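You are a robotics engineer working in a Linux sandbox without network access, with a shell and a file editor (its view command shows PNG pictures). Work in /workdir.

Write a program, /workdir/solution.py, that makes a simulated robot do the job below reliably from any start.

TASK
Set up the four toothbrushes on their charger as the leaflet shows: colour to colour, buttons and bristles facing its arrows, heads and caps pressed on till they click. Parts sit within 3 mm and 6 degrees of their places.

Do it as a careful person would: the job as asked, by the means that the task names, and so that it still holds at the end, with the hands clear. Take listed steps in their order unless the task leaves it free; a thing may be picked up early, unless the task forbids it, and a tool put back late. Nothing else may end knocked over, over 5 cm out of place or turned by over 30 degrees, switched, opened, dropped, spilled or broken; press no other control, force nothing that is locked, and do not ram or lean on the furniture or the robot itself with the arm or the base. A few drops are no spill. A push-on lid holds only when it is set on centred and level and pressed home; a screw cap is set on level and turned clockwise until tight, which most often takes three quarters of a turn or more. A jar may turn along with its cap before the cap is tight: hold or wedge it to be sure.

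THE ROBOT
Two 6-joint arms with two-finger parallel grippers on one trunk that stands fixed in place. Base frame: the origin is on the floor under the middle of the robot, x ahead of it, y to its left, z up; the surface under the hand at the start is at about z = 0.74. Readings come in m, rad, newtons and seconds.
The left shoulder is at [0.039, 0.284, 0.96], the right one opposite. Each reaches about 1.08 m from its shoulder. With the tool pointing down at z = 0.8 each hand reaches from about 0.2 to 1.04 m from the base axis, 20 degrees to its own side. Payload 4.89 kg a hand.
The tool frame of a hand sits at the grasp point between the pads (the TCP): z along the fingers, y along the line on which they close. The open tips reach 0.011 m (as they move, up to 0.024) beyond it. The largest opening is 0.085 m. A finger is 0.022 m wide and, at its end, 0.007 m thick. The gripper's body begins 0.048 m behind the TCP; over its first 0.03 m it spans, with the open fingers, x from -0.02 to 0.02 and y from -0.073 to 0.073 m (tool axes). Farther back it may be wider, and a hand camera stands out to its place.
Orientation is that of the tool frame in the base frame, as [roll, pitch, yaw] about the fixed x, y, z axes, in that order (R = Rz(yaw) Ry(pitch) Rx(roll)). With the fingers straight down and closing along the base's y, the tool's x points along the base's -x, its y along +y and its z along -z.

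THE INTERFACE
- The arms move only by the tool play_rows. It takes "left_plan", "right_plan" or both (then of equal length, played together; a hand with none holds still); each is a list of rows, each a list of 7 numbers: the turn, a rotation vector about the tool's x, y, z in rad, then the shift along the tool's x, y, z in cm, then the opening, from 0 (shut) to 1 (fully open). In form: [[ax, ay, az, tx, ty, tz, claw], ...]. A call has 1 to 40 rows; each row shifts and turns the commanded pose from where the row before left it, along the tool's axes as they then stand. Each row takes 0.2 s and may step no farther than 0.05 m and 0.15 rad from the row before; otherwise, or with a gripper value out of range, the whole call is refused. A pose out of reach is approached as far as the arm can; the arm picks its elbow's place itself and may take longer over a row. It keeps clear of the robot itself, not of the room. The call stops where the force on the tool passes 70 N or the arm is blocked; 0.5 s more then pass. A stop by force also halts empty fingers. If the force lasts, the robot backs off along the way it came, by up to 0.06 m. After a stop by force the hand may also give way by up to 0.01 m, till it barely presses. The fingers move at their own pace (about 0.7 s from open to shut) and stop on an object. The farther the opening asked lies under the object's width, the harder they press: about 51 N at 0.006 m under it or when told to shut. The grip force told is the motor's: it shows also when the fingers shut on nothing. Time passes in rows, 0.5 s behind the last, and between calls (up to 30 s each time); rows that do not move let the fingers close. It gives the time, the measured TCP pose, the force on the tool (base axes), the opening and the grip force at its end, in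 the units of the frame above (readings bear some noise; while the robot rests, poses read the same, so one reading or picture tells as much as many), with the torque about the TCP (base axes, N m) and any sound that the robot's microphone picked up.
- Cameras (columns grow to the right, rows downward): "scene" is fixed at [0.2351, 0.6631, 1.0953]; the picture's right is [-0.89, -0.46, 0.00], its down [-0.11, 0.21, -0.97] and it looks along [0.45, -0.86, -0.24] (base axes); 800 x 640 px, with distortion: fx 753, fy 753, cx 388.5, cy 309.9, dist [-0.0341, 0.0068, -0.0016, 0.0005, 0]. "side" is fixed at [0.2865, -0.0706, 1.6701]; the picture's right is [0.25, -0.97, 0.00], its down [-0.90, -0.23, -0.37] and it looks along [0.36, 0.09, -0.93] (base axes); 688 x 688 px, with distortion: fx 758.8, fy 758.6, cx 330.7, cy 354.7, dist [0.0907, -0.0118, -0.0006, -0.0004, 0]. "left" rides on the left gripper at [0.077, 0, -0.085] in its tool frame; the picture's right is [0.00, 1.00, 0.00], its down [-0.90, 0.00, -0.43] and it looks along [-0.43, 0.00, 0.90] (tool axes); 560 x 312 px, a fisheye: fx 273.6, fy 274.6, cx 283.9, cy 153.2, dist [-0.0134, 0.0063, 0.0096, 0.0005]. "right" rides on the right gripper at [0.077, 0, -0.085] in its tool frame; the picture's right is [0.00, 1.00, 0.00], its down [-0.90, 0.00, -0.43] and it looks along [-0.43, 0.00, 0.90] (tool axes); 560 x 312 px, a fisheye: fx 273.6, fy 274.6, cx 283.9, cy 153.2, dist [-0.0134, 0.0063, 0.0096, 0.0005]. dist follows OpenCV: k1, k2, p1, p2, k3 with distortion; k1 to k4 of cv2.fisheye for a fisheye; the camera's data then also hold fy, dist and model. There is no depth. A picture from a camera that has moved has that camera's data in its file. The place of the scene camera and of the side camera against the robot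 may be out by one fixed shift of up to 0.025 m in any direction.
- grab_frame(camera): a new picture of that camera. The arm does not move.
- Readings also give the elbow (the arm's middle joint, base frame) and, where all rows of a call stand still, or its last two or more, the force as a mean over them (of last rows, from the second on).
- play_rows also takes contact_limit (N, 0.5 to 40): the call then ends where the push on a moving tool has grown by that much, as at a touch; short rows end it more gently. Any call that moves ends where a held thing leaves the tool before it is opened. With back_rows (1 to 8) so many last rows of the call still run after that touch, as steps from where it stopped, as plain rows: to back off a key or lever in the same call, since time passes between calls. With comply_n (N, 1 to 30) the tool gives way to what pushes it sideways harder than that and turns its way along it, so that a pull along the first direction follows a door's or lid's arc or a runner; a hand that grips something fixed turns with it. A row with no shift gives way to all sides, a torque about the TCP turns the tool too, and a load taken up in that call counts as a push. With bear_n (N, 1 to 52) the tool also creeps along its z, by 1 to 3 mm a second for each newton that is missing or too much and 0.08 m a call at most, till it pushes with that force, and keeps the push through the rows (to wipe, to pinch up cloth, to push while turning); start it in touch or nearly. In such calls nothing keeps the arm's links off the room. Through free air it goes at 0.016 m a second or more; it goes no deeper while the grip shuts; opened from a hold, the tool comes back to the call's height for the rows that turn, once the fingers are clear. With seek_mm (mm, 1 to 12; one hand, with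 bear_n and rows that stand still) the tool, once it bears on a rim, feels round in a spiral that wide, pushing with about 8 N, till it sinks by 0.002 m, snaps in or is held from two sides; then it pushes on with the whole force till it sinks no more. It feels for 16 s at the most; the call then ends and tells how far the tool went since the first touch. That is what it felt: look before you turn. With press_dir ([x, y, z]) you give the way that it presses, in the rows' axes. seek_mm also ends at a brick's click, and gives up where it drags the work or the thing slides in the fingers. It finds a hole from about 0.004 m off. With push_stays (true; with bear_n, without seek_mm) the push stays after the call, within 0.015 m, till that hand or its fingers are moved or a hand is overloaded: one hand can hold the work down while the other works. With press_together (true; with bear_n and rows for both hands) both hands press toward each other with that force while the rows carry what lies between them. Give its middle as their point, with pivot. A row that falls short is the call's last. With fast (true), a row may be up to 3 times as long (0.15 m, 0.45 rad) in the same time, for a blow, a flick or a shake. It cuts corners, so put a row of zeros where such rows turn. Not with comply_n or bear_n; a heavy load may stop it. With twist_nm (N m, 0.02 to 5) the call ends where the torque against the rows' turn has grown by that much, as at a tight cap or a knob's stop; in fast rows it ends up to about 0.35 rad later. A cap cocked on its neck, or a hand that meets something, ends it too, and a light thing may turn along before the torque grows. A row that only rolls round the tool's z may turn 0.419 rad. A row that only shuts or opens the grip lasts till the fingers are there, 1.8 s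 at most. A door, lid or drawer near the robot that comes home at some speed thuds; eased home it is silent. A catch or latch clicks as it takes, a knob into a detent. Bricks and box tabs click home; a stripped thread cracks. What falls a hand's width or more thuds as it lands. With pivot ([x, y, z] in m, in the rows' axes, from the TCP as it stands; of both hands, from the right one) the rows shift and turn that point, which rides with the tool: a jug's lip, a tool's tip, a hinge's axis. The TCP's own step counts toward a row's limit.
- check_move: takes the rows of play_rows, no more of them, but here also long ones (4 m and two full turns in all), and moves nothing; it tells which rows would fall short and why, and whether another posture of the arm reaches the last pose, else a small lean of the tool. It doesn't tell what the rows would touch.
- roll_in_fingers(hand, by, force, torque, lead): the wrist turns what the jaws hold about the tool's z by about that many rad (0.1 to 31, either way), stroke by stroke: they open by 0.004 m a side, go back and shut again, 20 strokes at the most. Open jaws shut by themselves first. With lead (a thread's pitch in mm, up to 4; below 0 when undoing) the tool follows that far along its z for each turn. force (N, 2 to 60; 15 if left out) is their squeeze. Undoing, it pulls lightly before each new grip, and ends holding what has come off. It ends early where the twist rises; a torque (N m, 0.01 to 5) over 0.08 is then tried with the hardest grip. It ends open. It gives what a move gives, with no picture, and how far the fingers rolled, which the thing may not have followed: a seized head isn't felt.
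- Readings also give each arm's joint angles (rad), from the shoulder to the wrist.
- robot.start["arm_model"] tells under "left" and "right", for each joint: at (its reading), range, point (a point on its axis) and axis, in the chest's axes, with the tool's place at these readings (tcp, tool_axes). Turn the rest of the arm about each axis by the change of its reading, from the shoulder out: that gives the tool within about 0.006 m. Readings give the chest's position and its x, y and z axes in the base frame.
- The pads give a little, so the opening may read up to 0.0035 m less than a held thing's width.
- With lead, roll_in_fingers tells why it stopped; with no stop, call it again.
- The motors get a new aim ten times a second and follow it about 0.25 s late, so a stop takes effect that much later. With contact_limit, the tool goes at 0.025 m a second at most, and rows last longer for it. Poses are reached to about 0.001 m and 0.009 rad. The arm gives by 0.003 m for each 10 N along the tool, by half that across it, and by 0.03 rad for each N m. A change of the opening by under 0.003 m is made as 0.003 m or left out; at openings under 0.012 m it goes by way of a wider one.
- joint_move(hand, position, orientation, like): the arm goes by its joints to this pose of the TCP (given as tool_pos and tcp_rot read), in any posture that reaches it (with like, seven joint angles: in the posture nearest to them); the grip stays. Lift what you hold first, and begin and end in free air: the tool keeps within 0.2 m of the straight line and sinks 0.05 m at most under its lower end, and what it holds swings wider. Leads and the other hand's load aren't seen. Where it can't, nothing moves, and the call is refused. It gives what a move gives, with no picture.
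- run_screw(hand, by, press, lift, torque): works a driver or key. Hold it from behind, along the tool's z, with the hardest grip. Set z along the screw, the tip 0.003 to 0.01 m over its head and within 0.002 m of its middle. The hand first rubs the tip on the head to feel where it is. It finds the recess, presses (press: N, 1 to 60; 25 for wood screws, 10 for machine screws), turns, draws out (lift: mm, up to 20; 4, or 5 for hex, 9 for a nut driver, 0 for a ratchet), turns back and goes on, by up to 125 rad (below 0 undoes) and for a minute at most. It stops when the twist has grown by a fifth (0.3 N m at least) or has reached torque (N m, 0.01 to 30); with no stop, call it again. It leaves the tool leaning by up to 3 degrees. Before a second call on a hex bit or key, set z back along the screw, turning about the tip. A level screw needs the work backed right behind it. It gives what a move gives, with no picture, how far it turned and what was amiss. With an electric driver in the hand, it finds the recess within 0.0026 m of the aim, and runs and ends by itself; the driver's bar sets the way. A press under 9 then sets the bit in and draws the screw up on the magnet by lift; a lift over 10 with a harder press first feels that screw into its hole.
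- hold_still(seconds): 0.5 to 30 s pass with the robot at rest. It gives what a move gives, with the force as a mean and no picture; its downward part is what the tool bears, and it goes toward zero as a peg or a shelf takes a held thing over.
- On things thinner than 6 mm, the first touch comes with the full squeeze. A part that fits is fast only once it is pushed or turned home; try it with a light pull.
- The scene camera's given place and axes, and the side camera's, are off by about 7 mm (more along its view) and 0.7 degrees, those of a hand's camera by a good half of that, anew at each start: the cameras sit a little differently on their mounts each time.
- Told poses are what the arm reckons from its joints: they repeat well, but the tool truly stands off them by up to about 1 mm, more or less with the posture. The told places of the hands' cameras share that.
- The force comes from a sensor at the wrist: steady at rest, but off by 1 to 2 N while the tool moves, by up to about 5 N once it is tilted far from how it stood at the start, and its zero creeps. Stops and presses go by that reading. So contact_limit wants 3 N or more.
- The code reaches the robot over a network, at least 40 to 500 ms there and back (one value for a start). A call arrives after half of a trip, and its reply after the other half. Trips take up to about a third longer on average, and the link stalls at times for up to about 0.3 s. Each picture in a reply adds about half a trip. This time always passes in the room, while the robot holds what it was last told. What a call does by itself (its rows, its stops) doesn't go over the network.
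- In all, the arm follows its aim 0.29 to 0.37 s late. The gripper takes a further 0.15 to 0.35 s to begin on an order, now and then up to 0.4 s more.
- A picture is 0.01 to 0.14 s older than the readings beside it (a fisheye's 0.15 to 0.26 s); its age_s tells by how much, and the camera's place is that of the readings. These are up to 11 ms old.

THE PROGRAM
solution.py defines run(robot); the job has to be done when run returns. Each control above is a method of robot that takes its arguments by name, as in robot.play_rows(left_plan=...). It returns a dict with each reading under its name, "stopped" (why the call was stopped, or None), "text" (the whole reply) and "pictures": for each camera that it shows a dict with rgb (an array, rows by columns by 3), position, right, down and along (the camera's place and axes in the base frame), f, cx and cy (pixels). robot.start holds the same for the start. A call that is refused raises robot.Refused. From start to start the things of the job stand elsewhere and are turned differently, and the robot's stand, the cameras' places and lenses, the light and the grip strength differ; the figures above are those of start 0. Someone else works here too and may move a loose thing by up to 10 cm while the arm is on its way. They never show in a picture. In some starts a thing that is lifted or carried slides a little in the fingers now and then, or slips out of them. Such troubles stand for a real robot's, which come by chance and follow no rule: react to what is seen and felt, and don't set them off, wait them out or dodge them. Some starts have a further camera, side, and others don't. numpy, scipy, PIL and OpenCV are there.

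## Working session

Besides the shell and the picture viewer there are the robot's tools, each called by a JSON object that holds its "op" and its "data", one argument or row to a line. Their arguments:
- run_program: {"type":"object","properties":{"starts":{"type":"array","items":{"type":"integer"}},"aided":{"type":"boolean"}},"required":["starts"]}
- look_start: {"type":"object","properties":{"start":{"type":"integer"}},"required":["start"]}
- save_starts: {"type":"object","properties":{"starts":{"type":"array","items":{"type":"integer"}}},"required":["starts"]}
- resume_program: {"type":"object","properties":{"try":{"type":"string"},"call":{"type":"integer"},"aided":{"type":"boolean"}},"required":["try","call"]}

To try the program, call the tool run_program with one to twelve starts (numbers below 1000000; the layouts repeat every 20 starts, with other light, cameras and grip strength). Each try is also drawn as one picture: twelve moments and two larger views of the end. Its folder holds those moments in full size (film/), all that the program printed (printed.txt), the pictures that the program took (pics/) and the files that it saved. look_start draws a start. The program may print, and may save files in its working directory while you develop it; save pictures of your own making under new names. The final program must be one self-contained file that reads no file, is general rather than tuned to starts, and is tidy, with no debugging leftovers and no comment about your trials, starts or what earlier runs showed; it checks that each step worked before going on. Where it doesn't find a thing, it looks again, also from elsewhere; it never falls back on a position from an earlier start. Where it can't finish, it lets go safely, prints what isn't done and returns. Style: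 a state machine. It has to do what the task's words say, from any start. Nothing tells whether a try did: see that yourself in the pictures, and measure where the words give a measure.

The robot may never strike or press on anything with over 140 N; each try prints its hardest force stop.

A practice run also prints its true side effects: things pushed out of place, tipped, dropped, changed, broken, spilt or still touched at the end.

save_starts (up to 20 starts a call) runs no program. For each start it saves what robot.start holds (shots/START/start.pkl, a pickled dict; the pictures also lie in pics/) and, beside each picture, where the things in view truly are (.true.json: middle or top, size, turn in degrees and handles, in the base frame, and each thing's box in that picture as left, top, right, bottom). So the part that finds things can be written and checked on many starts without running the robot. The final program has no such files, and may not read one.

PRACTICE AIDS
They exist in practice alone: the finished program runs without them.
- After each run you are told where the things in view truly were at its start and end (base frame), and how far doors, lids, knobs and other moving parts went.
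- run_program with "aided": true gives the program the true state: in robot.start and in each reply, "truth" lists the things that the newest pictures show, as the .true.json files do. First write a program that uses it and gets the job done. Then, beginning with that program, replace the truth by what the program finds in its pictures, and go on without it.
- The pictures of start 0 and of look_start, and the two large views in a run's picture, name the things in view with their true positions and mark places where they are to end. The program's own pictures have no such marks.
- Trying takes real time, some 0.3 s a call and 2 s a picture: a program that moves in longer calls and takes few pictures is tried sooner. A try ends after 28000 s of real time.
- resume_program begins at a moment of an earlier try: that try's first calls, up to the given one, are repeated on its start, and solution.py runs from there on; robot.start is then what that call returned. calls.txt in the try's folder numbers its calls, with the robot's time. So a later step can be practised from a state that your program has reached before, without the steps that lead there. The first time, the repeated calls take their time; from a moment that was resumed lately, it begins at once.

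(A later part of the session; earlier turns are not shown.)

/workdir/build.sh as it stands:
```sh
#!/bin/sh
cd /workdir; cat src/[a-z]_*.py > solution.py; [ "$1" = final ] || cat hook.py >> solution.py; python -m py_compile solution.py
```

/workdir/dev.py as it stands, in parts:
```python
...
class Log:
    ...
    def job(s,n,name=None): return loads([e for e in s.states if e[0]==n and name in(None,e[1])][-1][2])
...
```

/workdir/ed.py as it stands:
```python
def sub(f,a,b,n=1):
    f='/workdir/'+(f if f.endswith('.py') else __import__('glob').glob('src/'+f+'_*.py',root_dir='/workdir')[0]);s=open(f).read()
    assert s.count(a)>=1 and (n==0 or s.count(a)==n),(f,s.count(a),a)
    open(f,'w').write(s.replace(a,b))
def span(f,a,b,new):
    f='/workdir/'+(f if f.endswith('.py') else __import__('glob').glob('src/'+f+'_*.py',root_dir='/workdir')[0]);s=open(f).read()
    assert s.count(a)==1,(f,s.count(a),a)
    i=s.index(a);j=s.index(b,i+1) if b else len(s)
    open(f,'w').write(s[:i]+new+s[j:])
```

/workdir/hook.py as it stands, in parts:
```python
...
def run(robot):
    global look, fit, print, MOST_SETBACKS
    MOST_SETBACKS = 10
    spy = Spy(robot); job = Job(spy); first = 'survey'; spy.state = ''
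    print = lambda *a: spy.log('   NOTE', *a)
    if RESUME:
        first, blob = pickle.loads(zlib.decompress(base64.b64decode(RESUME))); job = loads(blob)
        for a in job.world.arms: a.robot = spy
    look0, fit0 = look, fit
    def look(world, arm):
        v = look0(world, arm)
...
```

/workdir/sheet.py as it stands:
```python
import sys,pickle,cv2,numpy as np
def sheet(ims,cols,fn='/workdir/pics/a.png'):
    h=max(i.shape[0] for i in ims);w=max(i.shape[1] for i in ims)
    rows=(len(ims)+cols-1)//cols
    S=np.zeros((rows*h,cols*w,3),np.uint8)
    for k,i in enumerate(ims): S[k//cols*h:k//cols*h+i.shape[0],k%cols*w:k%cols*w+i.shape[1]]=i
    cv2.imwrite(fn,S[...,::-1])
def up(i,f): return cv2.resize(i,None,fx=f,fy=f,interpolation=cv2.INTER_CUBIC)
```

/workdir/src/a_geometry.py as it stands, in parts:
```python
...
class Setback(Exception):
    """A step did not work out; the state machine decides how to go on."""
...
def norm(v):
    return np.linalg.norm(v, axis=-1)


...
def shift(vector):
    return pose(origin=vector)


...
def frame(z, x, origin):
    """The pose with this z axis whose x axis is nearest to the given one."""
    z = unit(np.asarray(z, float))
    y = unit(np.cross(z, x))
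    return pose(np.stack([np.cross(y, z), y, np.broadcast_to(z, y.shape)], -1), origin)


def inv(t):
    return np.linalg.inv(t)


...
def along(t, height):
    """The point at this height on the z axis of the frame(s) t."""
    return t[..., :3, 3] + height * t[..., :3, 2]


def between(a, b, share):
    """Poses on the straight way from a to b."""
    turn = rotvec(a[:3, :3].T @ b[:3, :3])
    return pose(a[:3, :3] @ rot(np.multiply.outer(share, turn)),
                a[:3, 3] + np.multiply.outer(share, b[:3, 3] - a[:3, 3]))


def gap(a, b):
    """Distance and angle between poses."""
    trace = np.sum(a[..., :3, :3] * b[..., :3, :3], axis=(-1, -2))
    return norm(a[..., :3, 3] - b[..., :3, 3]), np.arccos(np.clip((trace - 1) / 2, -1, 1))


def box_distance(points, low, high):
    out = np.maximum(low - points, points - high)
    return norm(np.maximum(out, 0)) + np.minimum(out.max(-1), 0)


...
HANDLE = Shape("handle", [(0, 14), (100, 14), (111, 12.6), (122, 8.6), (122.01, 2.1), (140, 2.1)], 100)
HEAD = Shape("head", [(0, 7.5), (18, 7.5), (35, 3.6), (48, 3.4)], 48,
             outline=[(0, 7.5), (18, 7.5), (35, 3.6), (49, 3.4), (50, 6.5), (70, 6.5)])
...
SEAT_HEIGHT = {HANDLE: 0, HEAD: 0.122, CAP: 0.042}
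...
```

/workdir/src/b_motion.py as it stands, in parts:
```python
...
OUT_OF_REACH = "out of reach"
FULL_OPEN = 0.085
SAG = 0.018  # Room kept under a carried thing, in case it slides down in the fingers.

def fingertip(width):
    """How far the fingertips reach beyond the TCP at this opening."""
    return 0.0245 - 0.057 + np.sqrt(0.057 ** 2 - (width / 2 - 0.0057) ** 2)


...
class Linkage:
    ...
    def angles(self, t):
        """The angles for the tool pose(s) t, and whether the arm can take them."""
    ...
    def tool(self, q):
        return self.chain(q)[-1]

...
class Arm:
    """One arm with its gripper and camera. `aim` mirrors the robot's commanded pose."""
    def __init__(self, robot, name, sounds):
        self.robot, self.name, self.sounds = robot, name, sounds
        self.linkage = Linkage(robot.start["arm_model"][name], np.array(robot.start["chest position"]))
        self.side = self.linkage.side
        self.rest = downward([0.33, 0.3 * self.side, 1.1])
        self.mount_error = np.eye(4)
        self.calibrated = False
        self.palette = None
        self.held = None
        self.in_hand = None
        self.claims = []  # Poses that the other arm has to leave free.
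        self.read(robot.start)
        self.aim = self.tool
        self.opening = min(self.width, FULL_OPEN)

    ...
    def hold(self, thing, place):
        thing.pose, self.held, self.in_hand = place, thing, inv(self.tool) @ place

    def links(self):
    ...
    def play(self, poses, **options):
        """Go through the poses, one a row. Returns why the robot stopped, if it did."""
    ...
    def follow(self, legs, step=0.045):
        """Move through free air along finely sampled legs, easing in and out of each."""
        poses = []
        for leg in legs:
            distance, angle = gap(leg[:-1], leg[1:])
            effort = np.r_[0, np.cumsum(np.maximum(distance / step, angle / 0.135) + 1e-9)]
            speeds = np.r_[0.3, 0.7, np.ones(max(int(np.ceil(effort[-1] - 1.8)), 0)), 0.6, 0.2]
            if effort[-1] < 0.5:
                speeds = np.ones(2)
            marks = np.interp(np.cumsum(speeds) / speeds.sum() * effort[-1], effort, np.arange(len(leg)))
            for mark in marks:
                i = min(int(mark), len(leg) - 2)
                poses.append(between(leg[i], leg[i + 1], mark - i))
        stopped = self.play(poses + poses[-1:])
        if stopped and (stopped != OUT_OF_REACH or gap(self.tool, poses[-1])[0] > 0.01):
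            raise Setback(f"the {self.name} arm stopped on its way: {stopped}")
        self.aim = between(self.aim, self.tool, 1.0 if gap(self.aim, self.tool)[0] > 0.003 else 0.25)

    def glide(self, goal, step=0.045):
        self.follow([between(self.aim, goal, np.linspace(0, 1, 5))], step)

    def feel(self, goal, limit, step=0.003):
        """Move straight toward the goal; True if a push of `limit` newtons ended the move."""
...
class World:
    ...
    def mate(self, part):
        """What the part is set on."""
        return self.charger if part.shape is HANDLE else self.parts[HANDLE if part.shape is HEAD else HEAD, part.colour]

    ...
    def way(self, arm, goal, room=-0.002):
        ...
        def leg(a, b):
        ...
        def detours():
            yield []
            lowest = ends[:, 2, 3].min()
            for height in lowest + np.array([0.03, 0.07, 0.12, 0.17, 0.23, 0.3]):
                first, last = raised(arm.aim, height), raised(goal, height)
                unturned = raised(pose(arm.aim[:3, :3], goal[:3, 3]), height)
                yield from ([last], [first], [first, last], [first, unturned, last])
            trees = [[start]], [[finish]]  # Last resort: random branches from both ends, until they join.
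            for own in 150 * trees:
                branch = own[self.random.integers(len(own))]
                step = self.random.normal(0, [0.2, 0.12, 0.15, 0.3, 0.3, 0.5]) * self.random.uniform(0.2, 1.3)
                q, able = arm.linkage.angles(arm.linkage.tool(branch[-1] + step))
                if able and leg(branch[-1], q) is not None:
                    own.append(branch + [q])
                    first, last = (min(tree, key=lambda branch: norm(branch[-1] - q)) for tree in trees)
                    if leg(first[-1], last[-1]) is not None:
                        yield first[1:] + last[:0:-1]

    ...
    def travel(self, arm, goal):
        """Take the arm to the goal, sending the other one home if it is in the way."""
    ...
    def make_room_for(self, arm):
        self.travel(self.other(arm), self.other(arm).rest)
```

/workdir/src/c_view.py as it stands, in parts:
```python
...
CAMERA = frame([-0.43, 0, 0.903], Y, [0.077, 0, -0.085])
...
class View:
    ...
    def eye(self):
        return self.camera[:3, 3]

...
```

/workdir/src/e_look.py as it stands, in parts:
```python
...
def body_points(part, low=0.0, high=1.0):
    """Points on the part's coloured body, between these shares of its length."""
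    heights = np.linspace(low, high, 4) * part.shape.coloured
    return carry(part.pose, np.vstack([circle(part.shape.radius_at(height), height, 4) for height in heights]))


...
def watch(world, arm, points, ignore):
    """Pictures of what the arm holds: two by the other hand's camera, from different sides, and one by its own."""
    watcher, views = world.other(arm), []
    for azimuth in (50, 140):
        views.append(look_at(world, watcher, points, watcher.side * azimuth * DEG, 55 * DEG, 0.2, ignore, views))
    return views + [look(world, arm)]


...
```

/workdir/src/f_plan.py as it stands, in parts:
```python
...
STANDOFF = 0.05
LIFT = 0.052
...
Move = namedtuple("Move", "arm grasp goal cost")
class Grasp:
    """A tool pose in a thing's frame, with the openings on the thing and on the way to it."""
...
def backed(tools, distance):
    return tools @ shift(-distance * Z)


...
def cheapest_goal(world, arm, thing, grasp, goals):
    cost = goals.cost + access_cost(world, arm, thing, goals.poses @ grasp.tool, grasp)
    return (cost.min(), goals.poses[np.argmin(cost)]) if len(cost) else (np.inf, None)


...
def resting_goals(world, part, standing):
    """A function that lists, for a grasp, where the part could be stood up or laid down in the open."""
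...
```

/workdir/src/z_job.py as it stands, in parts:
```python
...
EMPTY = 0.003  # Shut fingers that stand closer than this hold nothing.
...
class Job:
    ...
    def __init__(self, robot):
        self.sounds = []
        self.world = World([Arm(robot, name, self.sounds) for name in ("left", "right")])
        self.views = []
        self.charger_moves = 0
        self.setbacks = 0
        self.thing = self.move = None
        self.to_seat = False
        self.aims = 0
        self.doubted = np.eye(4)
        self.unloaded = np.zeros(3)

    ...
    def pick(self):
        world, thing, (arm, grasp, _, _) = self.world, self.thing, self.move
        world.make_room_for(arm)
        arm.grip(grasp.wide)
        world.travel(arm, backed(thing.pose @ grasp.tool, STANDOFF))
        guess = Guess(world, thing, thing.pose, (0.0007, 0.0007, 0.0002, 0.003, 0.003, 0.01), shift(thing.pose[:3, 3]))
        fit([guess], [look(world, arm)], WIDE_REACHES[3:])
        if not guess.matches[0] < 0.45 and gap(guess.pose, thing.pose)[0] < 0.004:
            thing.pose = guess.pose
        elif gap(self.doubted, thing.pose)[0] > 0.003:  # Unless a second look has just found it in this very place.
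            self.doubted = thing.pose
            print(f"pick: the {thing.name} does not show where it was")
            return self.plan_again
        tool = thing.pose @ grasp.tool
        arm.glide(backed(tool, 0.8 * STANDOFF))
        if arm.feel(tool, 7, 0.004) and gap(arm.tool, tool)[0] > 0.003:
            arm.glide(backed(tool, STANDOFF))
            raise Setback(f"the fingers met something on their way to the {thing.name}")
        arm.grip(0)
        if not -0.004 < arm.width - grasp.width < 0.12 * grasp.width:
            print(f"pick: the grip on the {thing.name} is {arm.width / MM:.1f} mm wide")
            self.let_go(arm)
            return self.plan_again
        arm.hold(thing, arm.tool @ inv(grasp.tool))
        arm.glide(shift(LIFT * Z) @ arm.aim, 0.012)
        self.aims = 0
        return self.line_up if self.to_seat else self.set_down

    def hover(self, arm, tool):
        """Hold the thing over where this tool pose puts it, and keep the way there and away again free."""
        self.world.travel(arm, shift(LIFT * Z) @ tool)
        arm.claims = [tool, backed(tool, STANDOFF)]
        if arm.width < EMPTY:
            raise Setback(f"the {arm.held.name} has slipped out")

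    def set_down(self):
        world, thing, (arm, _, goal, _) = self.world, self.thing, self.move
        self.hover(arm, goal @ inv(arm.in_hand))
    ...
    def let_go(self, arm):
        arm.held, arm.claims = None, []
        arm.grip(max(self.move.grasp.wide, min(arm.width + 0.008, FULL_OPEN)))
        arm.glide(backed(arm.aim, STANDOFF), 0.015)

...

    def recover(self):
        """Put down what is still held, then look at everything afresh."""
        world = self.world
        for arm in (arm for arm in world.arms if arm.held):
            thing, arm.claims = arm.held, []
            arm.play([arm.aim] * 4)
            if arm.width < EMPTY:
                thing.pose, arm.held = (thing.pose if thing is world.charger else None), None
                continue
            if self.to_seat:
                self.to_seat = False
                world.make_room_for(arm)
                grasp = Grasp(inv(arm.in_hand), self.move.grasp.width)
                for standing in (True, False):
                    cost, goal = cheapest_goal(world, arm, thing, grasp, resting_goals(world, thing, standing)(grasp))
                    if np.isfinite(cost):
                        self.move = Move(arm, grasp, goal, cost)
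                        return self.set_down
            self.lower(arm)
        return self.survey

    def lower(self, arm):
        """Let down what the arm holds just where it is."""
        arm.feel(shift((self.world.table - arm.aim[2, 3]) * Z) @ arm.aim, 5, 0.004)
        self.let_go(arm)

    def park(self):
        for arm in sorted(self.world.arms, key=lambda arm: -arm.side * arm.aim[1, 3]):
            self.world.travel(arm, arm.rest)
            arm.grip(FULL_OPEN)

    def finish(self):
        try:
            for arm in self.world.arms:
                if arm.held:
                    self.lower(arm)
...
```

```bash
cd /workdir && cat > /tmp/e.py <<'E'
import sys; sys.path.insert(0,'/workdir')
from ed import *
sub('z','''        arm.hold(thing, arm.tool @ inv(grasp.tool))
        arm.glide(shift(LIFT * Z) @ arm.aim, 0.012)
        self.aims = 0
        return self.line_up if self.to_seat else self.set_down
''','''        arm.hold(thing, arm.tool @ inv(grasp.tool))
        self.picked_at, self.aims, self.rescues = arm.tool, 0, 0
        if self.to_seat and thing.shape is HANDLE and np.all(np.less(gap(thing.pose, self.move.goal), (0.003, 0.35))):
            return self.twist
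        arm.glide(shift(LIFT * Z) @ arm.aim, 0.012)
        return self.line_up if self.to_seat else self.set_down

    def twist(self):
        """Turn a handle that already stands in its cup to face the arrow."""
        arm, now = self.move.arm, self.thing.pose
        arm.feel(frame(now[:3, 2], self.move.goal[:3, 0], now[:3, 3]) @ inv(arm.in_hand), 12)
        self.let_go(arm)
        return self.verify
''')
sub('z','''        self.aims = 0
        self.doubted = np.eye(4)
''','''        self.aims = self.rescues = 0
        self.picked_at = self.doubted = np.eye(4)
''')
sub('z','''        self.world.travel(arm, shift(LIFT * Z) @ tool)
        arm.claims = [tool, backed(tool, STANDOFF)]
        if arm.width < EMPTY:
            raise Setback(f"the {arm.held.name} has slipped out")
''','''        self.world.travel(arm, shift(LIFT * Z) @ tool)
        arm.claims = [tool, backed(tool, STANDOFF)]
''')
sub('b','''        thing.pose, self.held, self.in_hand = place, thing, inv(self.tool) @ place
''','''        thing.pose, self.held, self.in_hand, self.held_width = place, thing, inv(self.tool) @ place, self.width
''')
sub('b','''        self.held = None
        self.in_hand = None
''','''        self.held = self.in_hand = self.held_width = None
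''')
sub('b','''        self.aim = between(self.aim, self.tool, 1.0 if''','''        if self.held and self.width < 0.5 * self.held_width:
            raise Setback(f"the {self.held.name} has slipped")
        self.aim = between(self.aim, self.tool, 1.0 if''')
span('z','    def recover(self):','    def lower(','''    def recover(self):
        """Put down what is still held, then look at everything afresh."""
        for arm in (arm for arm in self.world.arms if arm.held):
            arm.claims = []
            arm.play([arm.aim] * 4)
            if arm.width < EMPTY:
                if arm.held is not self.world.charger:
                    arm.held.pose = None
                arm.held = None
            elif norm((arm.tool - self.picked_at)[:2, 3]) < 0.005 or arm.held is self.world.charger or self.rescues > 1:
                self.lower(arm)
            else:
                return self.rescue
        return self.survey

    def rescue(self):
        """Find a free spot for a part that is still in the fingers but cannot go where it was meant to."""
        world, part, arm = self.world, self.thing, self.move.arm
        self.rescues += 1
        slid = 0.0
        if part.shape is HANDLE and arm.width < 0.01:  # It hangs by its shaft.
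            slid = SEAT_HEIGHT[HEAD] + 0.009 - along(inv(arm.in_hand), fingertip(arm.width))[2]
        arm.hold(part, part.pose @ shift(-slid * Z))
        arm.glide(shift((slid + 0.01) * Z) @ arm.aim, 0.012)
        world.make_room_for(arm)
        grasp = Grasp(inv(arm.in_hand), self.move.grasp.width)
        for standing in (True, False):
            cost, goal = cheapest_goal(world, arm, part, grasp, resting_goals(world, part, standing)(grasp))
            if np.isfinite(cost):
                self.move = Move(arm, grasp, goal, cost)
                return self.set_down
        self.lower(arm)
        return self.survey

''')
sub('hook.py','MOST_SETBACKS = 10','MOST_SETBACKS = 14')
E
python /tmp/e.py; ./build.sh; cat > t19.py <<'E'
from dev import *
import dev
dev.look=lambda w,a:None
def fol(s,legs,step=0): print('  legs',len(legs),[l[-1][:3,3].round(2) for l in legs]);s.aim=s.tool=legs[-1][-1]
Arm.follow=fol
L=Log('011_start11')
for k in range(4):
    j=L.job(263,'plan_part');w=j.world;w.random=np.random.default_rng(k);t=time.time();w.travel(w.arms[1],w.arms[1].rest);print(time.time()-t)
j=L.job(332,'recover');w=j.world;p=j.thing;t=time.time()
class V:
    def __init__(s,a): s.eye=(a.aim@CAMERA)[:3,3]
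dev.look=lambda w,a:V(a)
print([v.eye.round(2) for v in watch(w,w.arms[1],body_points(p),[p,w.mate(p)])],time.time()-t)
E
./py t19.py; ./seg 011_start10 20 42 | cut -c1-150
```

```text
  legs 4 [array([0.49, 0.23, 0.91]), array([ 0.26, -0.41,  1.12]), array([ 0.23, -0.39,  1.05]), array([ 0.33, -0.3 ,  1.1 ])]
2.9053139686584473
  legs 5 [array([0.56, 0.19, 0.87]), array([0.58, 0.18, 0.97]), array([ 0.47, -0.48,  1.25]), array([ 0.38, -0.28,  1.18]), array([ 0.33, -0.3 ,  1.1 ])]
1.0531656742095947
  legs 5 [array([0.5 , 0.27, 0.87]), array([0.53, 0.21, 0.92]), array([ 0.33, -0.27,  1.16]), array([ 0.25, -0.29,  1.11]), array([ 0.33, -0.3 ,  1.1 ])]
0.6252880096435547
  legs 4 [array([0.5 , 0.27, 0.88]), array([0.48, 0.25, 0.84]), array([ 0.3 , -0.17,  1.13]), array([ 0.33, -0.3 ,  1.1 ])]
0.7611143589019775
  legs 9 [array([0.27, 0.28, 1.09]), array([0.31, 0.32, 1.12]), array([0.34, 0.29, 1.08]), array([0.35, 0.27, 1.14]), array([0.32, 0.2 , 1.13]), array([0.32, 0.18, 1.25]), array([0.68, 0.19, 1.32]), array([0.69, 0.29, 1.34]), array([0.7 , 0.29, 1.17])]
  legs 8 [array([0.81, 0.4 , 1.13]), array([0.77, 0.28, 1.18]), array([0.69, 0.41, 1.27]), array([0.61, 0.43, 1.54]), array([0.17, 0.09, 1.16]), array([0.23, 0.06, 1.1 ]), array([0.33, 0.09, 1.06]), array([0.41, 0.24, 1.06])]
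[array([0.79, 0.33, 1.22]), array([0.3 , 0.23, 1.06]), array([0.5 , 0.25, 1.08])] 15.519586086273193
[28 37s] calibrate cpu 1 
[39 68s]    fit calibrate 0.99 moved 12.5 0.4 charger [ 0.4743 -0.0053  0.7688] tilt 0.2 yaw -32.7 | err [ 0.3 -0.3 -0.2] T 0 -33.0
[39 68s] SETBACK the left camera's pictures of the charger disagree
[39 68s]    NOTE calibrate: the left camera's pictures of the charger disagree
[39 68s] recover cpu 6 
[39 68s] survey cpu 6 
```

```bash
cd /workdir && cat > /tmp/e.py <<'E'
import sys; sys.path.insert(0,'/workdir')
from ed import *
sub('b','''                q, able = arm.linkage.angles(arm.linkage.tool(branch[-1] + step))
                if able and leg(branch[-1], q) is not None:
''','''                tool = arm.linkage.tool(branch[-1] + step)
                q, able = arm.linkage.angles(tool)
                if able and box_distance(tool[:3, 3], *WORKSPACE) < 0 and leg(branch[-1], q) is not None:
''')
sub('b','''FULL_OPEN = 0.085
''','''WORKSPACE = np.array([[0.24, -0.45, 0.78], [0.95, 0.45, 1.28]])
FULL_OPEN = 0.085
''')
E
python /tmp/e.py; ./build.sh; ./py t19.py | cut -c1-60
```

```text
  legs 7 [array([0.49, 0.23, 0.91]), array([ 0.4 , -0.33,  1
2.75281023979187
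  legs 4 [array([0.56, 0.19, 0.87]), array([0.58, 0.18, 0.97
0.9406332969665527
  legs 5 [array([0.5 , 0.27, 0.87]), array([0.53, 0.21, 0.92
0.5808229446411133
  legs 4 [array([0.5 , 0.27, 0.88]), array([0.48, 0.25, 0.84
0.6224238872528076
  legs 1 [array([0.4 , 0.28, 1.13])]
  legs 7 [array([0.46, 0.37, 1.13]), array([0.4 , 0.36, 1.21
[array([0.3 , 0.3 , 1.16]), array([0.79, 0.33, 1.22]), array
```

{"op": "run_program", "data": {
  "starts": [11,12,13,19,21,22,23,24,25,26],
  "aided": true
}}

```text
start 11: the program ran to its end; ended at 1392 s after 652 calls; force stops 0; side effects: none; picture: runs/012_start11/film.png
truly, at the start (base frame, m): family charger middle [0.655, -0.03, 0.769], turned -174.0 degrees; blue toothbrush handle middle [0.781, 0.084, 0.82], turned -65.0 degrees; orange toothbrush handle middle [0.681, 0.084, 0.82], turned -130.0 degrees; green toothbrush handle middle [0.832, 0.163, 0.82], turned -40.0 degrees; pink toothbrush handle middle [0.732, 0.164, 0.82], turned -105.0 degrees; blue brush head middle [0.778, -0.306, 0.785], turned -120.0 degrees; blue brush cap middle [0.919, 0.0, 0.762], turned 65.0 degrees; orange brush head middle [0.688, -0.396, 0.785], turned -55.0 degrees; orange brush cap middle [0.891, -0.199, 0.762], turned -144.0 degrees; green brush head middle [0.688, -0.306, 0.785], turned -80.0 degrees; green brush cap middle [0.862, -0.3, 0.762], turned 128.0 degrees; pink brush head middle [0.778, -0.396, 0.785], turned -140.0 degrees; pink brush cap middle [0.824, -0.128, 0.762], turned -80.0 degrees; toothbrush board middle [0.78, -0.116, 0.751], turned -90.0 degrees
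truly, at the end (base frame, m): family charger middle [0.514, -0.119, 0.759], turned -90.0 degrees; blue toothbrush handle middle [0.52, -0.029, 0.826], turned -92.0 degrees; orange toothbrush handle middle [0.519, -0.088, 0.826], turned -89.0 degrees; green toothbrush handle middle [0.52, -0.148, 0.826], turned -91.0 degrees; pink toothbrush handle middle [0.52, -0.209, 0.826], turned -89.0 degrees; blue brush head middle [0.52, -0.029, 0.913], turned -91.0 degrees; blue brush cap middle [0.519, -0.029, 0.936], turned 119.0 degrees; orange brush head middle [0.52, -0.088, 0.913], turned -90.0 degrees; orange brush cap middle [0.52, -0.088, 0.936], turned -1.0 degrees; green brush head middle [0.52, -0.148, 0.913], turned -90.0 degrees; green brush cap middle [0.52, -0.148, 0.936], turned 0.0 degrees; pink brush head middle [0.52, -0.209, 0.913], turned -90.0 degrees; pink brush cap middle [0.52, -0.209, 0.936], turned -3.0 degrees
truly, parts that move: entrance handle turns from 0 (shut) to 35 (open) degrees: -0 at the start, -0 to -0 on the way, -0 at the end
setbacks 2 open []

start 12: the program ran to its end; ended at 1643 s after 677 calls; force stops 0; side effects: none; picture: runs/012_start12/film.png
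truly, at the start (base frame, m): family charger middle [0.622, -0.169, 0.769], turned -170.0 degrees; blue toothbrush handle middle [0.74, 0.1, 0.82], turned -65.0 degrees; orange toothbrush handle middle [0.64, 0.1, 0.82], turned -130.0 degrees; green toothbrush handle middle [0.79, 0.18, 0.82], turned -40.0 degrees; pink toothbrush handle middle [0.69, 0.18, 0.82], turned -105.0 degrees; blue brush head middle [0.74, -0.29, 0.785], turned -120.0 degrees; blue brush cap middle [0.746, -0.028, 0.762], turned 6.0 degrees; orange brush head middle [0.65, -0.38, 0.785], turned -55.0 degrees; orange brush cap middle [0.885, -0.095, 0.762], turned -72.0 degrees; green brush head middle [0.65, -0.29, 0.785], turned -80.0 degrees; green brush cap middle [0.82, 0.059, 0.762], turned 30.0 degrees; pink brush head middle [0.74, -0.38, 0.785], turned -140.0 degrees; pink brush cap middle [0.807, 0.119, 0.762], turned -167.0 degrees; toothbrush board middle [0.74, -0.1, 0.751], turned -90.0 degrees
truly, at the end (base frame, m): family charger middle [0.475, -0.1, 0.759], turned -90.0 degrees; blue toothbrush handle middle [0.482, -0.011, 0.826], turned -91.0 degrees; orange toothbrush handle middle [0.48, -0.07, 0.826], turned -92.0 degrees; green toothbrush handle middle [0.48, -0.131, 0.826], turned -91.0 degrees; pink toothbrush handle middle [0.48, -0.19, 0.826], turned -90.0 degrees; blue brush head middle [0.482, -0.011, 0.913], turned -90.0 degrees; blue brush cap middle [0.482, -0.011, 0.936], turned -17.0 degrees; orange brush head middle [0.481, -0.07, 0.913], turned -90.0 degrees; orange brush cap middle [0.481, -0.07, 0.936], turned 1.0 degrees; green brush head middle [0.48, -0.131, 0.913], turned -90.0 degrees; green brush cap middle [0.48, -0.131, 0.936], turned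 15.0 degrees; pink brush head middle [0.48, -0.19, 0.913], turned -90.0 degrees; pink brush cap middle [0.48, -0.19, 0.936], turned 0.0 degrees
truly, parts that move: entrance handle turns from 0 (shut) to 35 (open) degrees: -0 at the start, -0 to -0 on the way, -0 at the end
setbacks 0 open []

start 13: the program ran to its end; ended at 1580 s after 656 calls; force stops 0; side effects: none; picture: runs/012_start13/film.png
truly, at the start (base frame, m): family charger middle [0.593, -0.015, 0.766], turned -71.0 degrees; blue toothbrush handle middle [0.79, 0.2, 0.82], turned -65.0 degrees; orange toothbrush handle middle [0.69, 0.2, 0.82], turned -130.0 degrees; green toothbrush handle middle [0.84, 0.28, 0.82], turned -40.0 degrees; pink toothbrush handle middle [0.74, 0.28, 0.82], turned -105.0 degrees; blue brush head middle [0.79, -0.19, 0.785], turned -120.0 degrees; blue brush cap middle [0.841, -0.227, 0.762], turned 75.0 degrees; orange brush head middle [0.7, -0.28, 0.785], turned -55.0 degrees; orange brush cap middle [0.931, -0.15, 0.762], turned 88.0 degrees; green brush head middle [0.7, -0.19, 0.785], turned -80.0 degrees; green brush cap middle [0.898, 0.2, 0.762], turned 161.0 degrees; pink brush head middle [0.79, -0.28, 0.785], turned -140.0 degrees; pink brush cap middle [0.926, 0.078, 0.762], turned 30.0 degrees; toothbrush board middle [0.79, 0.0, 0.751], turned -90.0 degrees
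truly, at the end (base frame, m): family charger middle [0.537, 0.0, 0.759], turned -91.0 degrees; blue toothbrush handle middle [0.543, 0.09, 0.826], turned -92.0 degrees; orange toothbrush handle middle [0.543, 0.03, 0.826], turned -91.0 degrees; green toothbrush handle middle [0.542, -0.031, 0.826], turned -89.0 degrees; pink toothbrush handle middle [0.541, -0.091, 0.826], turned -91.0 degrees; blue brush head middle [0.543, 0.09, 0.913], turned -90.0 degrees; blue brush cap middle [0.543, 0.09, 0.936], turned -165.0 degrees; orange brush head middle [0.543, 0.03, 0.913], turned -91.0 degrees; orange brush cap middle [0.543, 0.03, 0.936], turned -165.0 degrees; green brush head middle [0.542, -0.031, 0.913], turned -91.0 degrees; green brush cap middle [0.542, -0.031, 0.936], turned 16.0 degrees; pink brush head middle [0.541, -0.091, 0.913], turned -90.0 degrees; pink brush cap middle [0.541, -0.091, 0.936], turned 180.0 degrees
truly, parts that move: entrance handle turns from 0 (shut) to 35 (open) degrees: -0 at the start, -0 to -0 on the way, -0 at the end
setbacks 2 open []

start 19: the program ran to its end; ended at 1180 s after 497 calls; force stops 0; side effects: none; picture: runs/012_start19/film.png
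truly, at the start (base frame, m): family charger middle [0.52, -0.138, 0.768], turned -1.0 degrees; blue toothbrush handle middle [0.684, 0.088, 0.82], turned -65.0 degrees; orange toothbrush handle middle [0.584, 0.087, 0.82], turned -130.0 degrees; green toothbrush handle middle [0.734, 0.168, 0.82], turned -40.0 degrees; pink toothbrush handle middle [0.634, 0.168, 0.82], turned -105.0 degrees; blue brush head middle [0.686, -0.302, 0.785], turned -120.0 degrees; blue brush cap middle [0.764, 0.065, 0.762], turned -20.0 degrees; orange brush head middle [0.596, -0.393, 0.785], turned -55.0 degrees; orange brush cap middle [0.804, -0.197, 0.762], turned 73.0 degrees; green brush head middle [0.596, -0.303, 0.785], turned -80.0 degrees; green brush cap middle [0.749, -0.157, 0.762], turned -21.0 degrees; pink brush head middle [0.686, -0.392, 0.785], turned -140.0 degrees; pink brush cap middle [0.796, -0.261, 0.762], turned -23.0 degrees; toothbrush board middle [0.685, -0.112, 0.751], turned -90.0 degrees
truly, at the end (base frame, m): family charger middle [0.435, -0.12, 0.759], turned -90.0 degrees; blue toothbrush handle middle [0.442, -0.03, 0.826], turned -89.0 degrees; orange toothbrush handle middle [0.441, -0.089, 0.826], turned -90.0 degrees; green toothbrush handle middle [0.44, -0.15, 0.826], turned -90.0 degrees; pink toothbrush handle middle [0.44, -0.21, 0.826], turned -90.0 degrees; blue brush head middle [0.442, -0.03, 0.913], turned -91.0 degrees; blue brush cap middle [0.442, -0.03, 0.936], turned 0.0 degrees; orange brush head middle [0.442, -0.089, 0.913], turned -90.0 degrees; orange brush cap middle [0.442, -0.089, 0.936], turned -4.0 degrees; green brush head middle [0.44, -0.15, 0.913], turned -91.0 degrees; green brush cap middle [0.441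, -0.15, 0.936], turned -1.0 degrees; pink brush head middle [0.441, -0.21, 0.913], turned -91.0 degrees; pink brush cap middle [0.441, -0.21, 0.936], turned 0.0 degrees
truly, parts that move: entrance handle turns from 0 (shut) to 35 (open) degrees: -0 at the start, -0 to -0 on the way, -0 at the end
setbacks 0 open []

start 21: the program ran to its end; ended at 1237 s after 499 calls; force stops 0; side effects: none; picture: runs/012_start21/film.png
truly, at the start (base frame, m): family charger middle [0.638, -0.145, 0.769], turned 56.0 degrees; blue toothbrush handle middle [0.737, 0.039, 0.82], turned -66.0 degrees; orange toothbrush handle middle [0.637, 0.041, 0.82], turned -131.0 degrees; green toothbrush handle middle [0.789, 0.118, 0.82], turned -41.0 degrees; pink toothbrush handle middle [0.689, 0.12, 0.82], turned -106.0 degrees; blue brush head middle [0.73, -0.351, 0.785], turned -121.0 degrees; blue brush cap middle [0.827, 0.025, 0.762], turned -46.0 degrees; orange brush head middle [0.638, -0.439, 0.785], turned -56.0 degrees; orange brush cap middle [0.823, -0.183, 0.762], turned 119.0 degrees; green brush head middle [0.64, -0.349, 0.785], turned -81.0 degrees; green brush cap middle [0.795, -0.369, 0.762], turned -32.0 degrees; pink brush head middle [0.728, -0.441, 0.785], turned -141.0 degrees; pink brush cap middle [0.883, -0.332, 0.762], turned -1.0 degrees; toothbrush board middle [0.733, -0.161, 0.751], turned -91.0 degrees
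truly, at the end (base frame, m): family charger middle [0.475, -0.161, 0.759], turned -90.0 degrees; blue toothbrush handle middle [0.481, -0.07, 0.826], turned -90.0 degrees; orange toothbrush handle middle [0.481, -0.13, 0.826], turned -90.0 degrees; green toothbrush handle middle [0.48, -0.19, 0.826], turned -89.0 degrees; pink toothbrush handle middle [0.48, -0.25, 0.826], turned -90.0 degrees; blue brush head middle [0.48, -0.07, 0.913], turned -90.0 degrees; blue brush cap middle [0.48, -0.07, 0.936], turned 1.0 degrees; orange brush head middle [0.481, -0.13, 0.913], turned -90.0 degrees; orange brush cap middle [0.481, -0.13, 0.936], turned 4.0 degrees; green brush head middle [0.48, -0.19, 0.913], turned -90.0 degrees; green brush cap middle [0.48, -0.19, 0.936], turned -180.0 degrees; pink brush head middle [0.481, -0.25, 0.913], turned -90.0 degrees; pink brush cap middle [0.481, -0.25, 0.936], turned 3.0 degrees
truly, parts that move: entrance handle turns from 0 (shut) to 35 (open) degrees: -0 at the start, -0 to -0 on the way, -0 at the end
setbacks 0 open []

start 22: the program ran to its end; ended at 1847 s after 793 calls; force stops 0; side effects: none; picture: runs/012_start22/film.png
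truly, at the start (base frame, m): family charger middle [0.616, 0.078, 0.768], turned 54.0 degrees; blue toothbrush handle middle [0.786, 0.258, 0.82], turned -66.0 degrees; orange toothbrush handle middle [0.686, 0.26, 0.82], turned -131.0 degrees; green toothbrush handle middle [0.837, 0.338, 0.82], turned -41.0 degrees; pink toothbrush handle middle [0.737, 0.339, 0.82], turned -106.0 degrees; blue brush head middle [0.779, -0.132, 0.785], turned -121.0 degrees; blue brush cap middle [0.89, -0.031, 0.762], turned -173.0 degrees; orange brush head middle [0.687, -0.22, 0.785], turned -56.0 degrees; orange brush cap middle [0.879, 0.267, 0.762], turned -20.0 degrees; green brush head middle [0.689, -0.13, 0.785], turned -81.0 degrees; green brush cap middle [0.812, 0.028, 0.762], turned 22.0 degrees; pink brush head middle [0.777, -0.222, 0.785], turned -141.0 degrees; pink brush cap middle [0.803, -0.056, 0.762], turned 150.0 degrees; toothbrush board middle [0.782, 0.058, 0.751], turned -91.0 degrees
truly, at the end (base frame, m): family charger middle [0.514, 0.001, 0.759], turned -90.0 degrees; blue toothbrush handle middle [0.52, 0.091, 0.826], turned -91.0 degrees; orange toothbrush handle middle [0.519, 0.031, 0.826], turned -90.0 degrees; green toothbrush handle middle [0.519, -0.03, 0.826], turned -91.0 degrees; pink toothbrush handle middle [0.519, -0.089, 0.826], turned -89.0 degrees; blue brush head middle [0.52, 0.091, 0.913], turned -90.0 degrees; blue brush cap middle [0.52, 0.091, 0.936], turned -14.0 degrees; orange brush head middle [0.588, -0.085, 0.755], turned -90.0 degrees; orange brush cap middle [0.879, 0.267, 0.762], turned -20.0 degrees; green brush head middle [0.52, -0.03, 0.913], turned -90.0 degrees; green brush cap middle [0.52, -0.029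, 0.936], turned 16.0 degrees; pink brush head middle [0.519, -0.089, 0.913], turned -90.0 degrees; pink brush cap middle [0.519, -0.089, 0.936], turned 3.0 degrees
truly, parts that move: entrance handle turns from 0 (shut) to 35 (open) degrees: -0 at the start, -0 to -0 on the way, -0 at the end
setbacks 9 open ['orange head', 'orange cap']

start 23: the program ran to its end; ended at 1109 s after 518 calls; force stops 0; side effects: none; picture: runs/012_start23/film.png
truly, at the start (base frame, m): family charger middle [0.548, -0.095, 0.769], turned 174.0 degrees; blue toothbrush handle middle [0.638, 0.153, 0.82], turned -66.0 degrees; orange toothbrush handle middle [0.538, 0.155, 0.82], turned -131.0 degrees; green toothbrush handle middle [0.689, 0.232, 0.82], turned -41.0 degrees; pink toothbrush handle middle [0.589, 0.234, 0.82], turned -106.0 degrees; blue brush head middle [0.631, -0.237, 0.785], turned -121.0 degrees; blue brush cap middle [0.759, -0.003, 0.762], turned -37.0 degrees; orange brush head middle [0.539, -0.325, 0.785], turned -56.0 degrees; orange brush cap middle [0.773, -0.084, 0.762], turned 115.0 degrees; green brush head middle [0.541, -0.235, 0.785], turned -81.0 degrees; green brush cap middle [0.651, -0.016, 0.762], turned -108.0 degrees; pink brush head middle [0.629, -0.327, 0.785], turned -141.0 degrees; pink brush cap middle [0.675, -0.276, 0.762], turned 154.0 degrees; toothbrush board middle [0.634, -0.047, 0.751], turned -91.0 degrees
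truly, at the end (base frame, m): family charger middle [0.373, -0.04, 0.759], turned -90.0 degrees; blue toothbrush handle middle [0.379, 0.05, 0.826], turned -91.0 degrees; orange toothbrush handle middle [0.38, -0.01, 0.826], turned -90.0 degrees; green toothbrush handle middle [0.379, -0.07, 0.826], turned -90.0 degrees; pink toothbrush handle middle [0.38, -0.13, 0.826], turned -90.0 degrees; blue brush head middle [0.379, 0.05, 0.913], turned -90.0 degrees; blue brush cap middle [0.379, 0.05, 0.936], turned 46.0 degrees; orange brush head middle [0.38, -0.01, 0.913], turned -89.0 degrees; orange brush cap middle [0.38, -0.01, 0.936], turned 1.0 degrees; green brush head middle [0.379, -0.07, 0.913], turned -90.0 degrees; green brush cap middle [0.379, -0.07, 0.936], turned 1.0 degrees; pink brush head middle [0.38, -0.13, 0.913], turned -90.0 degrees; pink brush cap middle [0.38, -0.13, 0.936], turned -97.0 degrees
truly, parts that move: entrance handle turns from 0 (shut) to 35 (open) degrees: -0 at the start, -0 to -0 on the way, -0 at the end
setbacks 0 open []

start 24: the program ran to its end; ended at 1178 s after 548 calls; force stops 0; side effects: none; picture: runs/012_start24/film.png
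truly, at the start (base frame, m): family charger middle [0.557, -0.077, 0.769], turned 116.0 degrees; blue toothbrush handle middle [0.689, 0.079, 0.82], turned -70.0 degrees; orange toothbrush handle middle [0.589, 0.087, 0.82], turned -135.0 degrees; green toothbrush handle middle [0.745, 0.155, 0.82], turned -45.0 degrees; pink toothbrush handle middle [0.645, 0.163, 0.82], turned -110.0 degrees; blue brush head middle [0.657, -0.31, 0.785], turned -125.0 degrees; blue brush cap middle [0.784, -0.001, 0.762], turned -76.0 degrees; orange brush head middle [0.56, -0.392, 0.785], turned -60.0 degrees; orange brush cap middle [0.733, -0.277, 0.762], turned 14.0 degrees; green brush head middle [0.568, -0.303, 0.785], turned -85.0 degrees; green brush cap middle [0.873, -0.254, 0.752], turned -178.0 degrees; pink brush head middle [0.65, -0.4, 0.785], turned -145.0 degrees; pink brush cap middle [0.824, -0.126, 0.762], turned -169.0 degrees; toothbrush board middle [0.673, -0.121, 0.751], turned -95.0 degrees; toothbrush leaflet middle [0.976, -0.042, 0.873], turned -89.0 degrees
truly, at the end (base frame, m): family charger middle [0.394, -0.02, 0.759], turned -90.0 degrees; blue toothbrush handle middle [0.4, 0.069, 0.826], turned -91.0 degrees; orange toothbrush handle middle [0.399, 0.01, 0.826], turned -90.0 degrees; green toothbrush handle middle [0.4, -0.051, 0.826], turned -90.0 degrees; pink toothbrush handle middle [0.4, -0.111, 0.826], turned -90.0 degrees; blue brush head middle [0.4, 0.069, 0.913], turned -90.0 degrees; blue brush cap middle [0.4, 0.069, 0.936], turned 13.0 degrees; orange brush head middle [0.399, 0.01, 0.913], turned -90.0 degrees; orange brush cap middle [0.399, 0.01, 0.936], turned -1.0 degrees; green brush head middle [0.4, -0.051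, 0.913], turned -90.0 degrees; green brush cap middle [0.401, -0.051, 0.936], turned 51.0 degrees; pink brush head middle [0.4, -0.111, 0.913], turned -90.0 degrees; pink brush cap middle [0.4, -0.111, 0.936], turned 2.0 degrees
truly, parts that move: entrance handle turns from 0 (shut) to 35 (open) degrees: -0 at the start, -0 to -0 on the way, -0 at the end
setbacks 1 open []

start 25: the program ran to its end; ended at 1233 s after 565 calls; force stops 0; side effects: none; picture: runs/012_start25/film.png
truly, at the start (base frame, m): family charger middle [0.444, -0.062, 0.767], turned 17.0 degrees; blue toothbrush handle middle [0.636, 0.073, 0.82], turned -67.0 degrees; orange toothbrush handle middle [0.536, 0.077, 0.82], turned -132.0 degrees; green toothbrush handle middle [0.689, 0.151, 0.82], turned -42.0 degrees; pink toothbrush handle middle [0.589, 0.155, 0.82], turned -107.0 degrees; blue brush head middle [0.621, -0.317, 0.785], turned -122.0 degrees; blue brush cap middle [0.663, -0.069, 0.762], turned -16.0 degrees; orange brush head middle [0.528, -0.403, 0.785], turned -57.0 degrees; orange brush cap middle [0.673, -0.326, 0.762], turned 57.0 degrees; green brush head middle [0.531, -0.313, 0.785], turned -82.0 degrees; green brush cap middle [0.775, 0.049, 0.762], turned 159.0 degrees; pink brush head middle [0.618, -0.406, 0.785], turned -142.0 degrees; pink brush cap middle [0.639, -0.174, 0.762], turned 159.0 degrees; toothbrush board middle [0.628, -0.127, 0.751], turned -92.0 degrees
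truly, at the end (base frame, m): family charger middle [0.374, -0.12, 0.759], turned -90.0 degrees; blue toothbrush handle middle [0.38, -0.029, 0.826], turned -90.0 degrees; orange toothbrush handle middle [0.38, -0.09, 0.826], turned -91.0 degrees; green toothbrush handle middle [0.38, -0.15, 0.826], turned -90.0 degrees; pink toothbrush handle middle [0.381, -0.21, 0.826], turned -90.0 degrees; blue brush head middle [0.38, -0.029, 0.913], turned -90.0 degrees; blue brush cap middle [0.38, -0.029, 0.936], turned 15.0 degrees; orange brush head middle [0.38, -0.09, 0.913], turned -90.0 degrees; orange brush cap middle [0.38, -0.09, 0.936], turned 90.0 degrees; green brush head middle [0.38, -0.15, 0.913], turned -90.0 degrees; green brush cap middle [0.38, -0.15, 0.936], turned 1.0 degrees; pink brush head middle [0.381, -0.21, 0.913], turned -90.0 degrees; pink brush cap middle [0.381, -0.21, 0.936], turned -88.0 degrees
truly, parts that move: entrance handle turns from 0 (shut) to 35 (open) degrees: -0 at the start, -0 to -0 on the way, -0 at the end
setbacks 1 open []

start 26: the program ran to its end; ended at 1260 s after 525 calls; force stops 0; side effects: none; picture: runs/012_start26/film.png
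truly, at the start (base frame, m): family charger middle [0.478, 0.033, 0.769], turned 136.0 degrees; blue toothbrush handle middle [0.64, 0.25, 0.82], turned -65.0 degrees; orange toothbrush handle middle [0.54, 0.25, 0.82], turned -130.0 degrees; green toothbrush handle middle [0.69, 0.33, 0.82], turned -40.0 degrees; pink toothbrush handle middle [0.59, 0.33, 0.82], turned -105.0 degrees; blue brush head middle [0.64, -0.14, 0.785], turned -120.0 degrees; blue brush cap middle [0.723, -0.079, 0.762], turned -46.0 degrees; orange brush head middle [0.55, -0.23, 0.785], turned -55.0 degrees; orange brush cap middle [0.649, -0.068, 0.762], turned -76.0 degrees; green brush head middle [0.55, -0.14, 0.785], turned -80.0 degrees; green brush cap middle [0.82, -0.025, 0.752], turned -4.0 degrees; pink brush head middle [0.64, -0.23, 0.785], turned -140.0 degrees; pink brush cap middle [0.782, 0.212, 0.762], turned 0.0 degrees; entrance handle middle [0.987, 0.595, 1.06], turned to -0.0 degrees (shut 0.0, open 35.0); toothbrush board middle [0.64, 0.05, 0.751], turned -90.0 degrees; toothbrush leaflet middle [0.927, 0.014, 0.873], turned -90.0 degrees
truly, at the end (base frame, m): family charger middle [0.374, -0.001, 0.759], turned -90.0 degrees; blue toothbrush handle middle [0.38, 0.09, 0.826], turned -90.0 degrees; orange toothbrush handle middle [0.38, 0.029, 0.826], turned -91.0 degrees; green toothbrush handle middle [0.381, -0.03, 0.826], turned -90.0 degrees; pink toothbrush handle middle [0.381, -0.091, 0.826], turned -88.0 degrees; blue brush head middle [0.38, 0.09, 0.913], turned -90.0 degrees; blue brush cap middle [0.38, 0.09, 0.936], turned 51.0 degrees; orange brush head middle [0.38, 0.029, 0.913], turned -90.0 degrees; orange brush cap middle [0.38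, 0.029, 0.936], turned -1.0 degrees; green brush head middle [0.381, -0.03, 0.913], turned -91.0 degrees; green brush cap middle [0.38, -0.03, 0.936], turned -94.0 degrees; pink brush head middle [0.38, -0.091, 0.913], turned -89.0 degrees; pink brush cap middle [0.38, -0.091, 0.936], turned -44.0 degrees
truly, parts that move: entrance handle turns from 0 (shut) to 35 (open) degrees: -0 at the start, -0 to -0 on the way, -0 at the end
setbacks 0 open []
```

```bash
cd /workdir && sed -i 's/print(.   .,re.sub(r. +.,. .,l)\[:150\])/print("   ",re.sub(r"stopped on its way: stopped in row.*held thing left.*","SLIP",re.sub(r" +"," ",l))[:150])/; s/ or .thud. in b//' summ.py; python summ.py 012 | awk '!(/no room yet/ && seen[$NF $(NF-1)]++>1)'; grep -c "twist cpu" runs/012*/trace.txt | grep -v ":0"
```

```text
== 012_start11 [652 1392s] END setbacks 2
    [152 326s] NOTE pick: the left arm SLIP
    [222 483s] NOTE line_up: the left arm SLIP
== 012_start12 [677 1643s] END setbacks 0
== 012_start13 [656 1580s] END setbacks 2
    [157 375s] NOTE pick: the left arm SLIP
    [336 814s] NOTE line_up: the right arm SLIP
== 012_start19 [497 1180s] END setbacks 0
== 012_start21 [499 1237s] END setbacks 0
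== 012_start22 [793 1846s] END setbacks 9
    [51 100s] MISFOUND blue cap [ 0.8859 -0.0321 0.7622] tilt 90.0 yaw -157.2 | err [-4.1 -1.1 0.2] T 89 -173.0
    [91 191s] MISFOUND blue cap [ 0.8859 -0.0322 0.7621] tilt 90.0 yaw -170.9 | err [-4.1 -1.2 0.1] T 89 -173.0
    [217 532s] NOTE line_up: the right arm SLIP
    [247 579s] MISFOUND blue cap [ 0.8861 -0.0321 0.7621] tilt 90.0 yaw -167.8 | err [-3.9 -1.1 0.1] T 89 -173.0
    [358 840s] NOTE plan_part: the orange head cannot be made out where it was
    [386 884s] MISFOUND blue cap [ 0.8862 -0.0321 0.762 ] tilt 90.0 yaw -151.9 | err [-3.8 -1.1 -0. ] T 89 -173.0
    [394 919s] NOTE plan_part: the orange head cannot be made out where it was
    [421 961s] MISFOUND blue cap [ 0.8865 -0.0322 0.7621] tilt 90.0 yaw 5.8 | err [-3.5 -1.2 0.1] T 89 -173.0
    [429 997s] NOTE plan_part: the orange head cannot be made out where it was
    [456 1038s] MISFOUND blue cap [ 0.8861 -0.032 0.7622] tilt 90.0 yaw -156.6 | err [-3.9 -1. 0.2] T 89 -173.0
    [464 1073s] NOTE plan_part: the orange head cannot be made out where it was
    [491 1114s] MISFOUND blue cap [ 0.8863 -0.032 0.7622] tilt 90.0 yaw 5.8 | err [-3.7 -1. 0.2] T 89 -173.0
    [499 1149s] NOTE plan_part: the orange head cannot be made out where it was
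    [526 1190s] MISFOUND blue cap [ 0.8867 -0.0321 0.762 ] tilt 90.0 yaw -161.8 | err [-3.3 -1.1 -0. ] T 89 -173.0
    [534 1226s] NOTE plan_part: the orange head cannot be made out where it was
    [561 1267s] MISFOUND orange head [ 0.5875 -0.0854 0.7466] tilt 93.0 yaw -139.9 | err [-0.5 -0.4 -8.4] T 76 -90.0
    [561 1267s] MISFOUND blue cap [ 0.8862 -0.0323 0.7619] tilt 90.0 yaw 6.6 | err [-3.8 -1.3 -0.1] T 89 -173.0
    [569 1296s] NOTE plan_part: the orange head cannot be made out where it was
    [596 1342s] MISFOUND blue cap [ 0.8864 -0.0321 0.762 ] tilt 90.0 yaw -158.4 | err [-3.6 -1.1 0. ] T 89 -173.0
    [621 1421s] NOTE line_up: the pink cap has slid too far in the fingers
    [793 1846s] NOTE Not done: orange head, orange cap
== 012_start23 [518 1109s] END setbacks 0
== 012_start24 [548 1178s] END setbacks 1
    [421 909s] NOTE line_up: the pink cap has slid too far in the fingers
== 012_start25 [565 1233s] END setbacks 1
    [126 272s] NOTE pick: the pink handle does not show where it was
    [422 928s] NOTE line_up: the right arm SLIP
== 012_start26 [525 1260s] END setbacks 0
runs/012_start11/trace.txt:1
```

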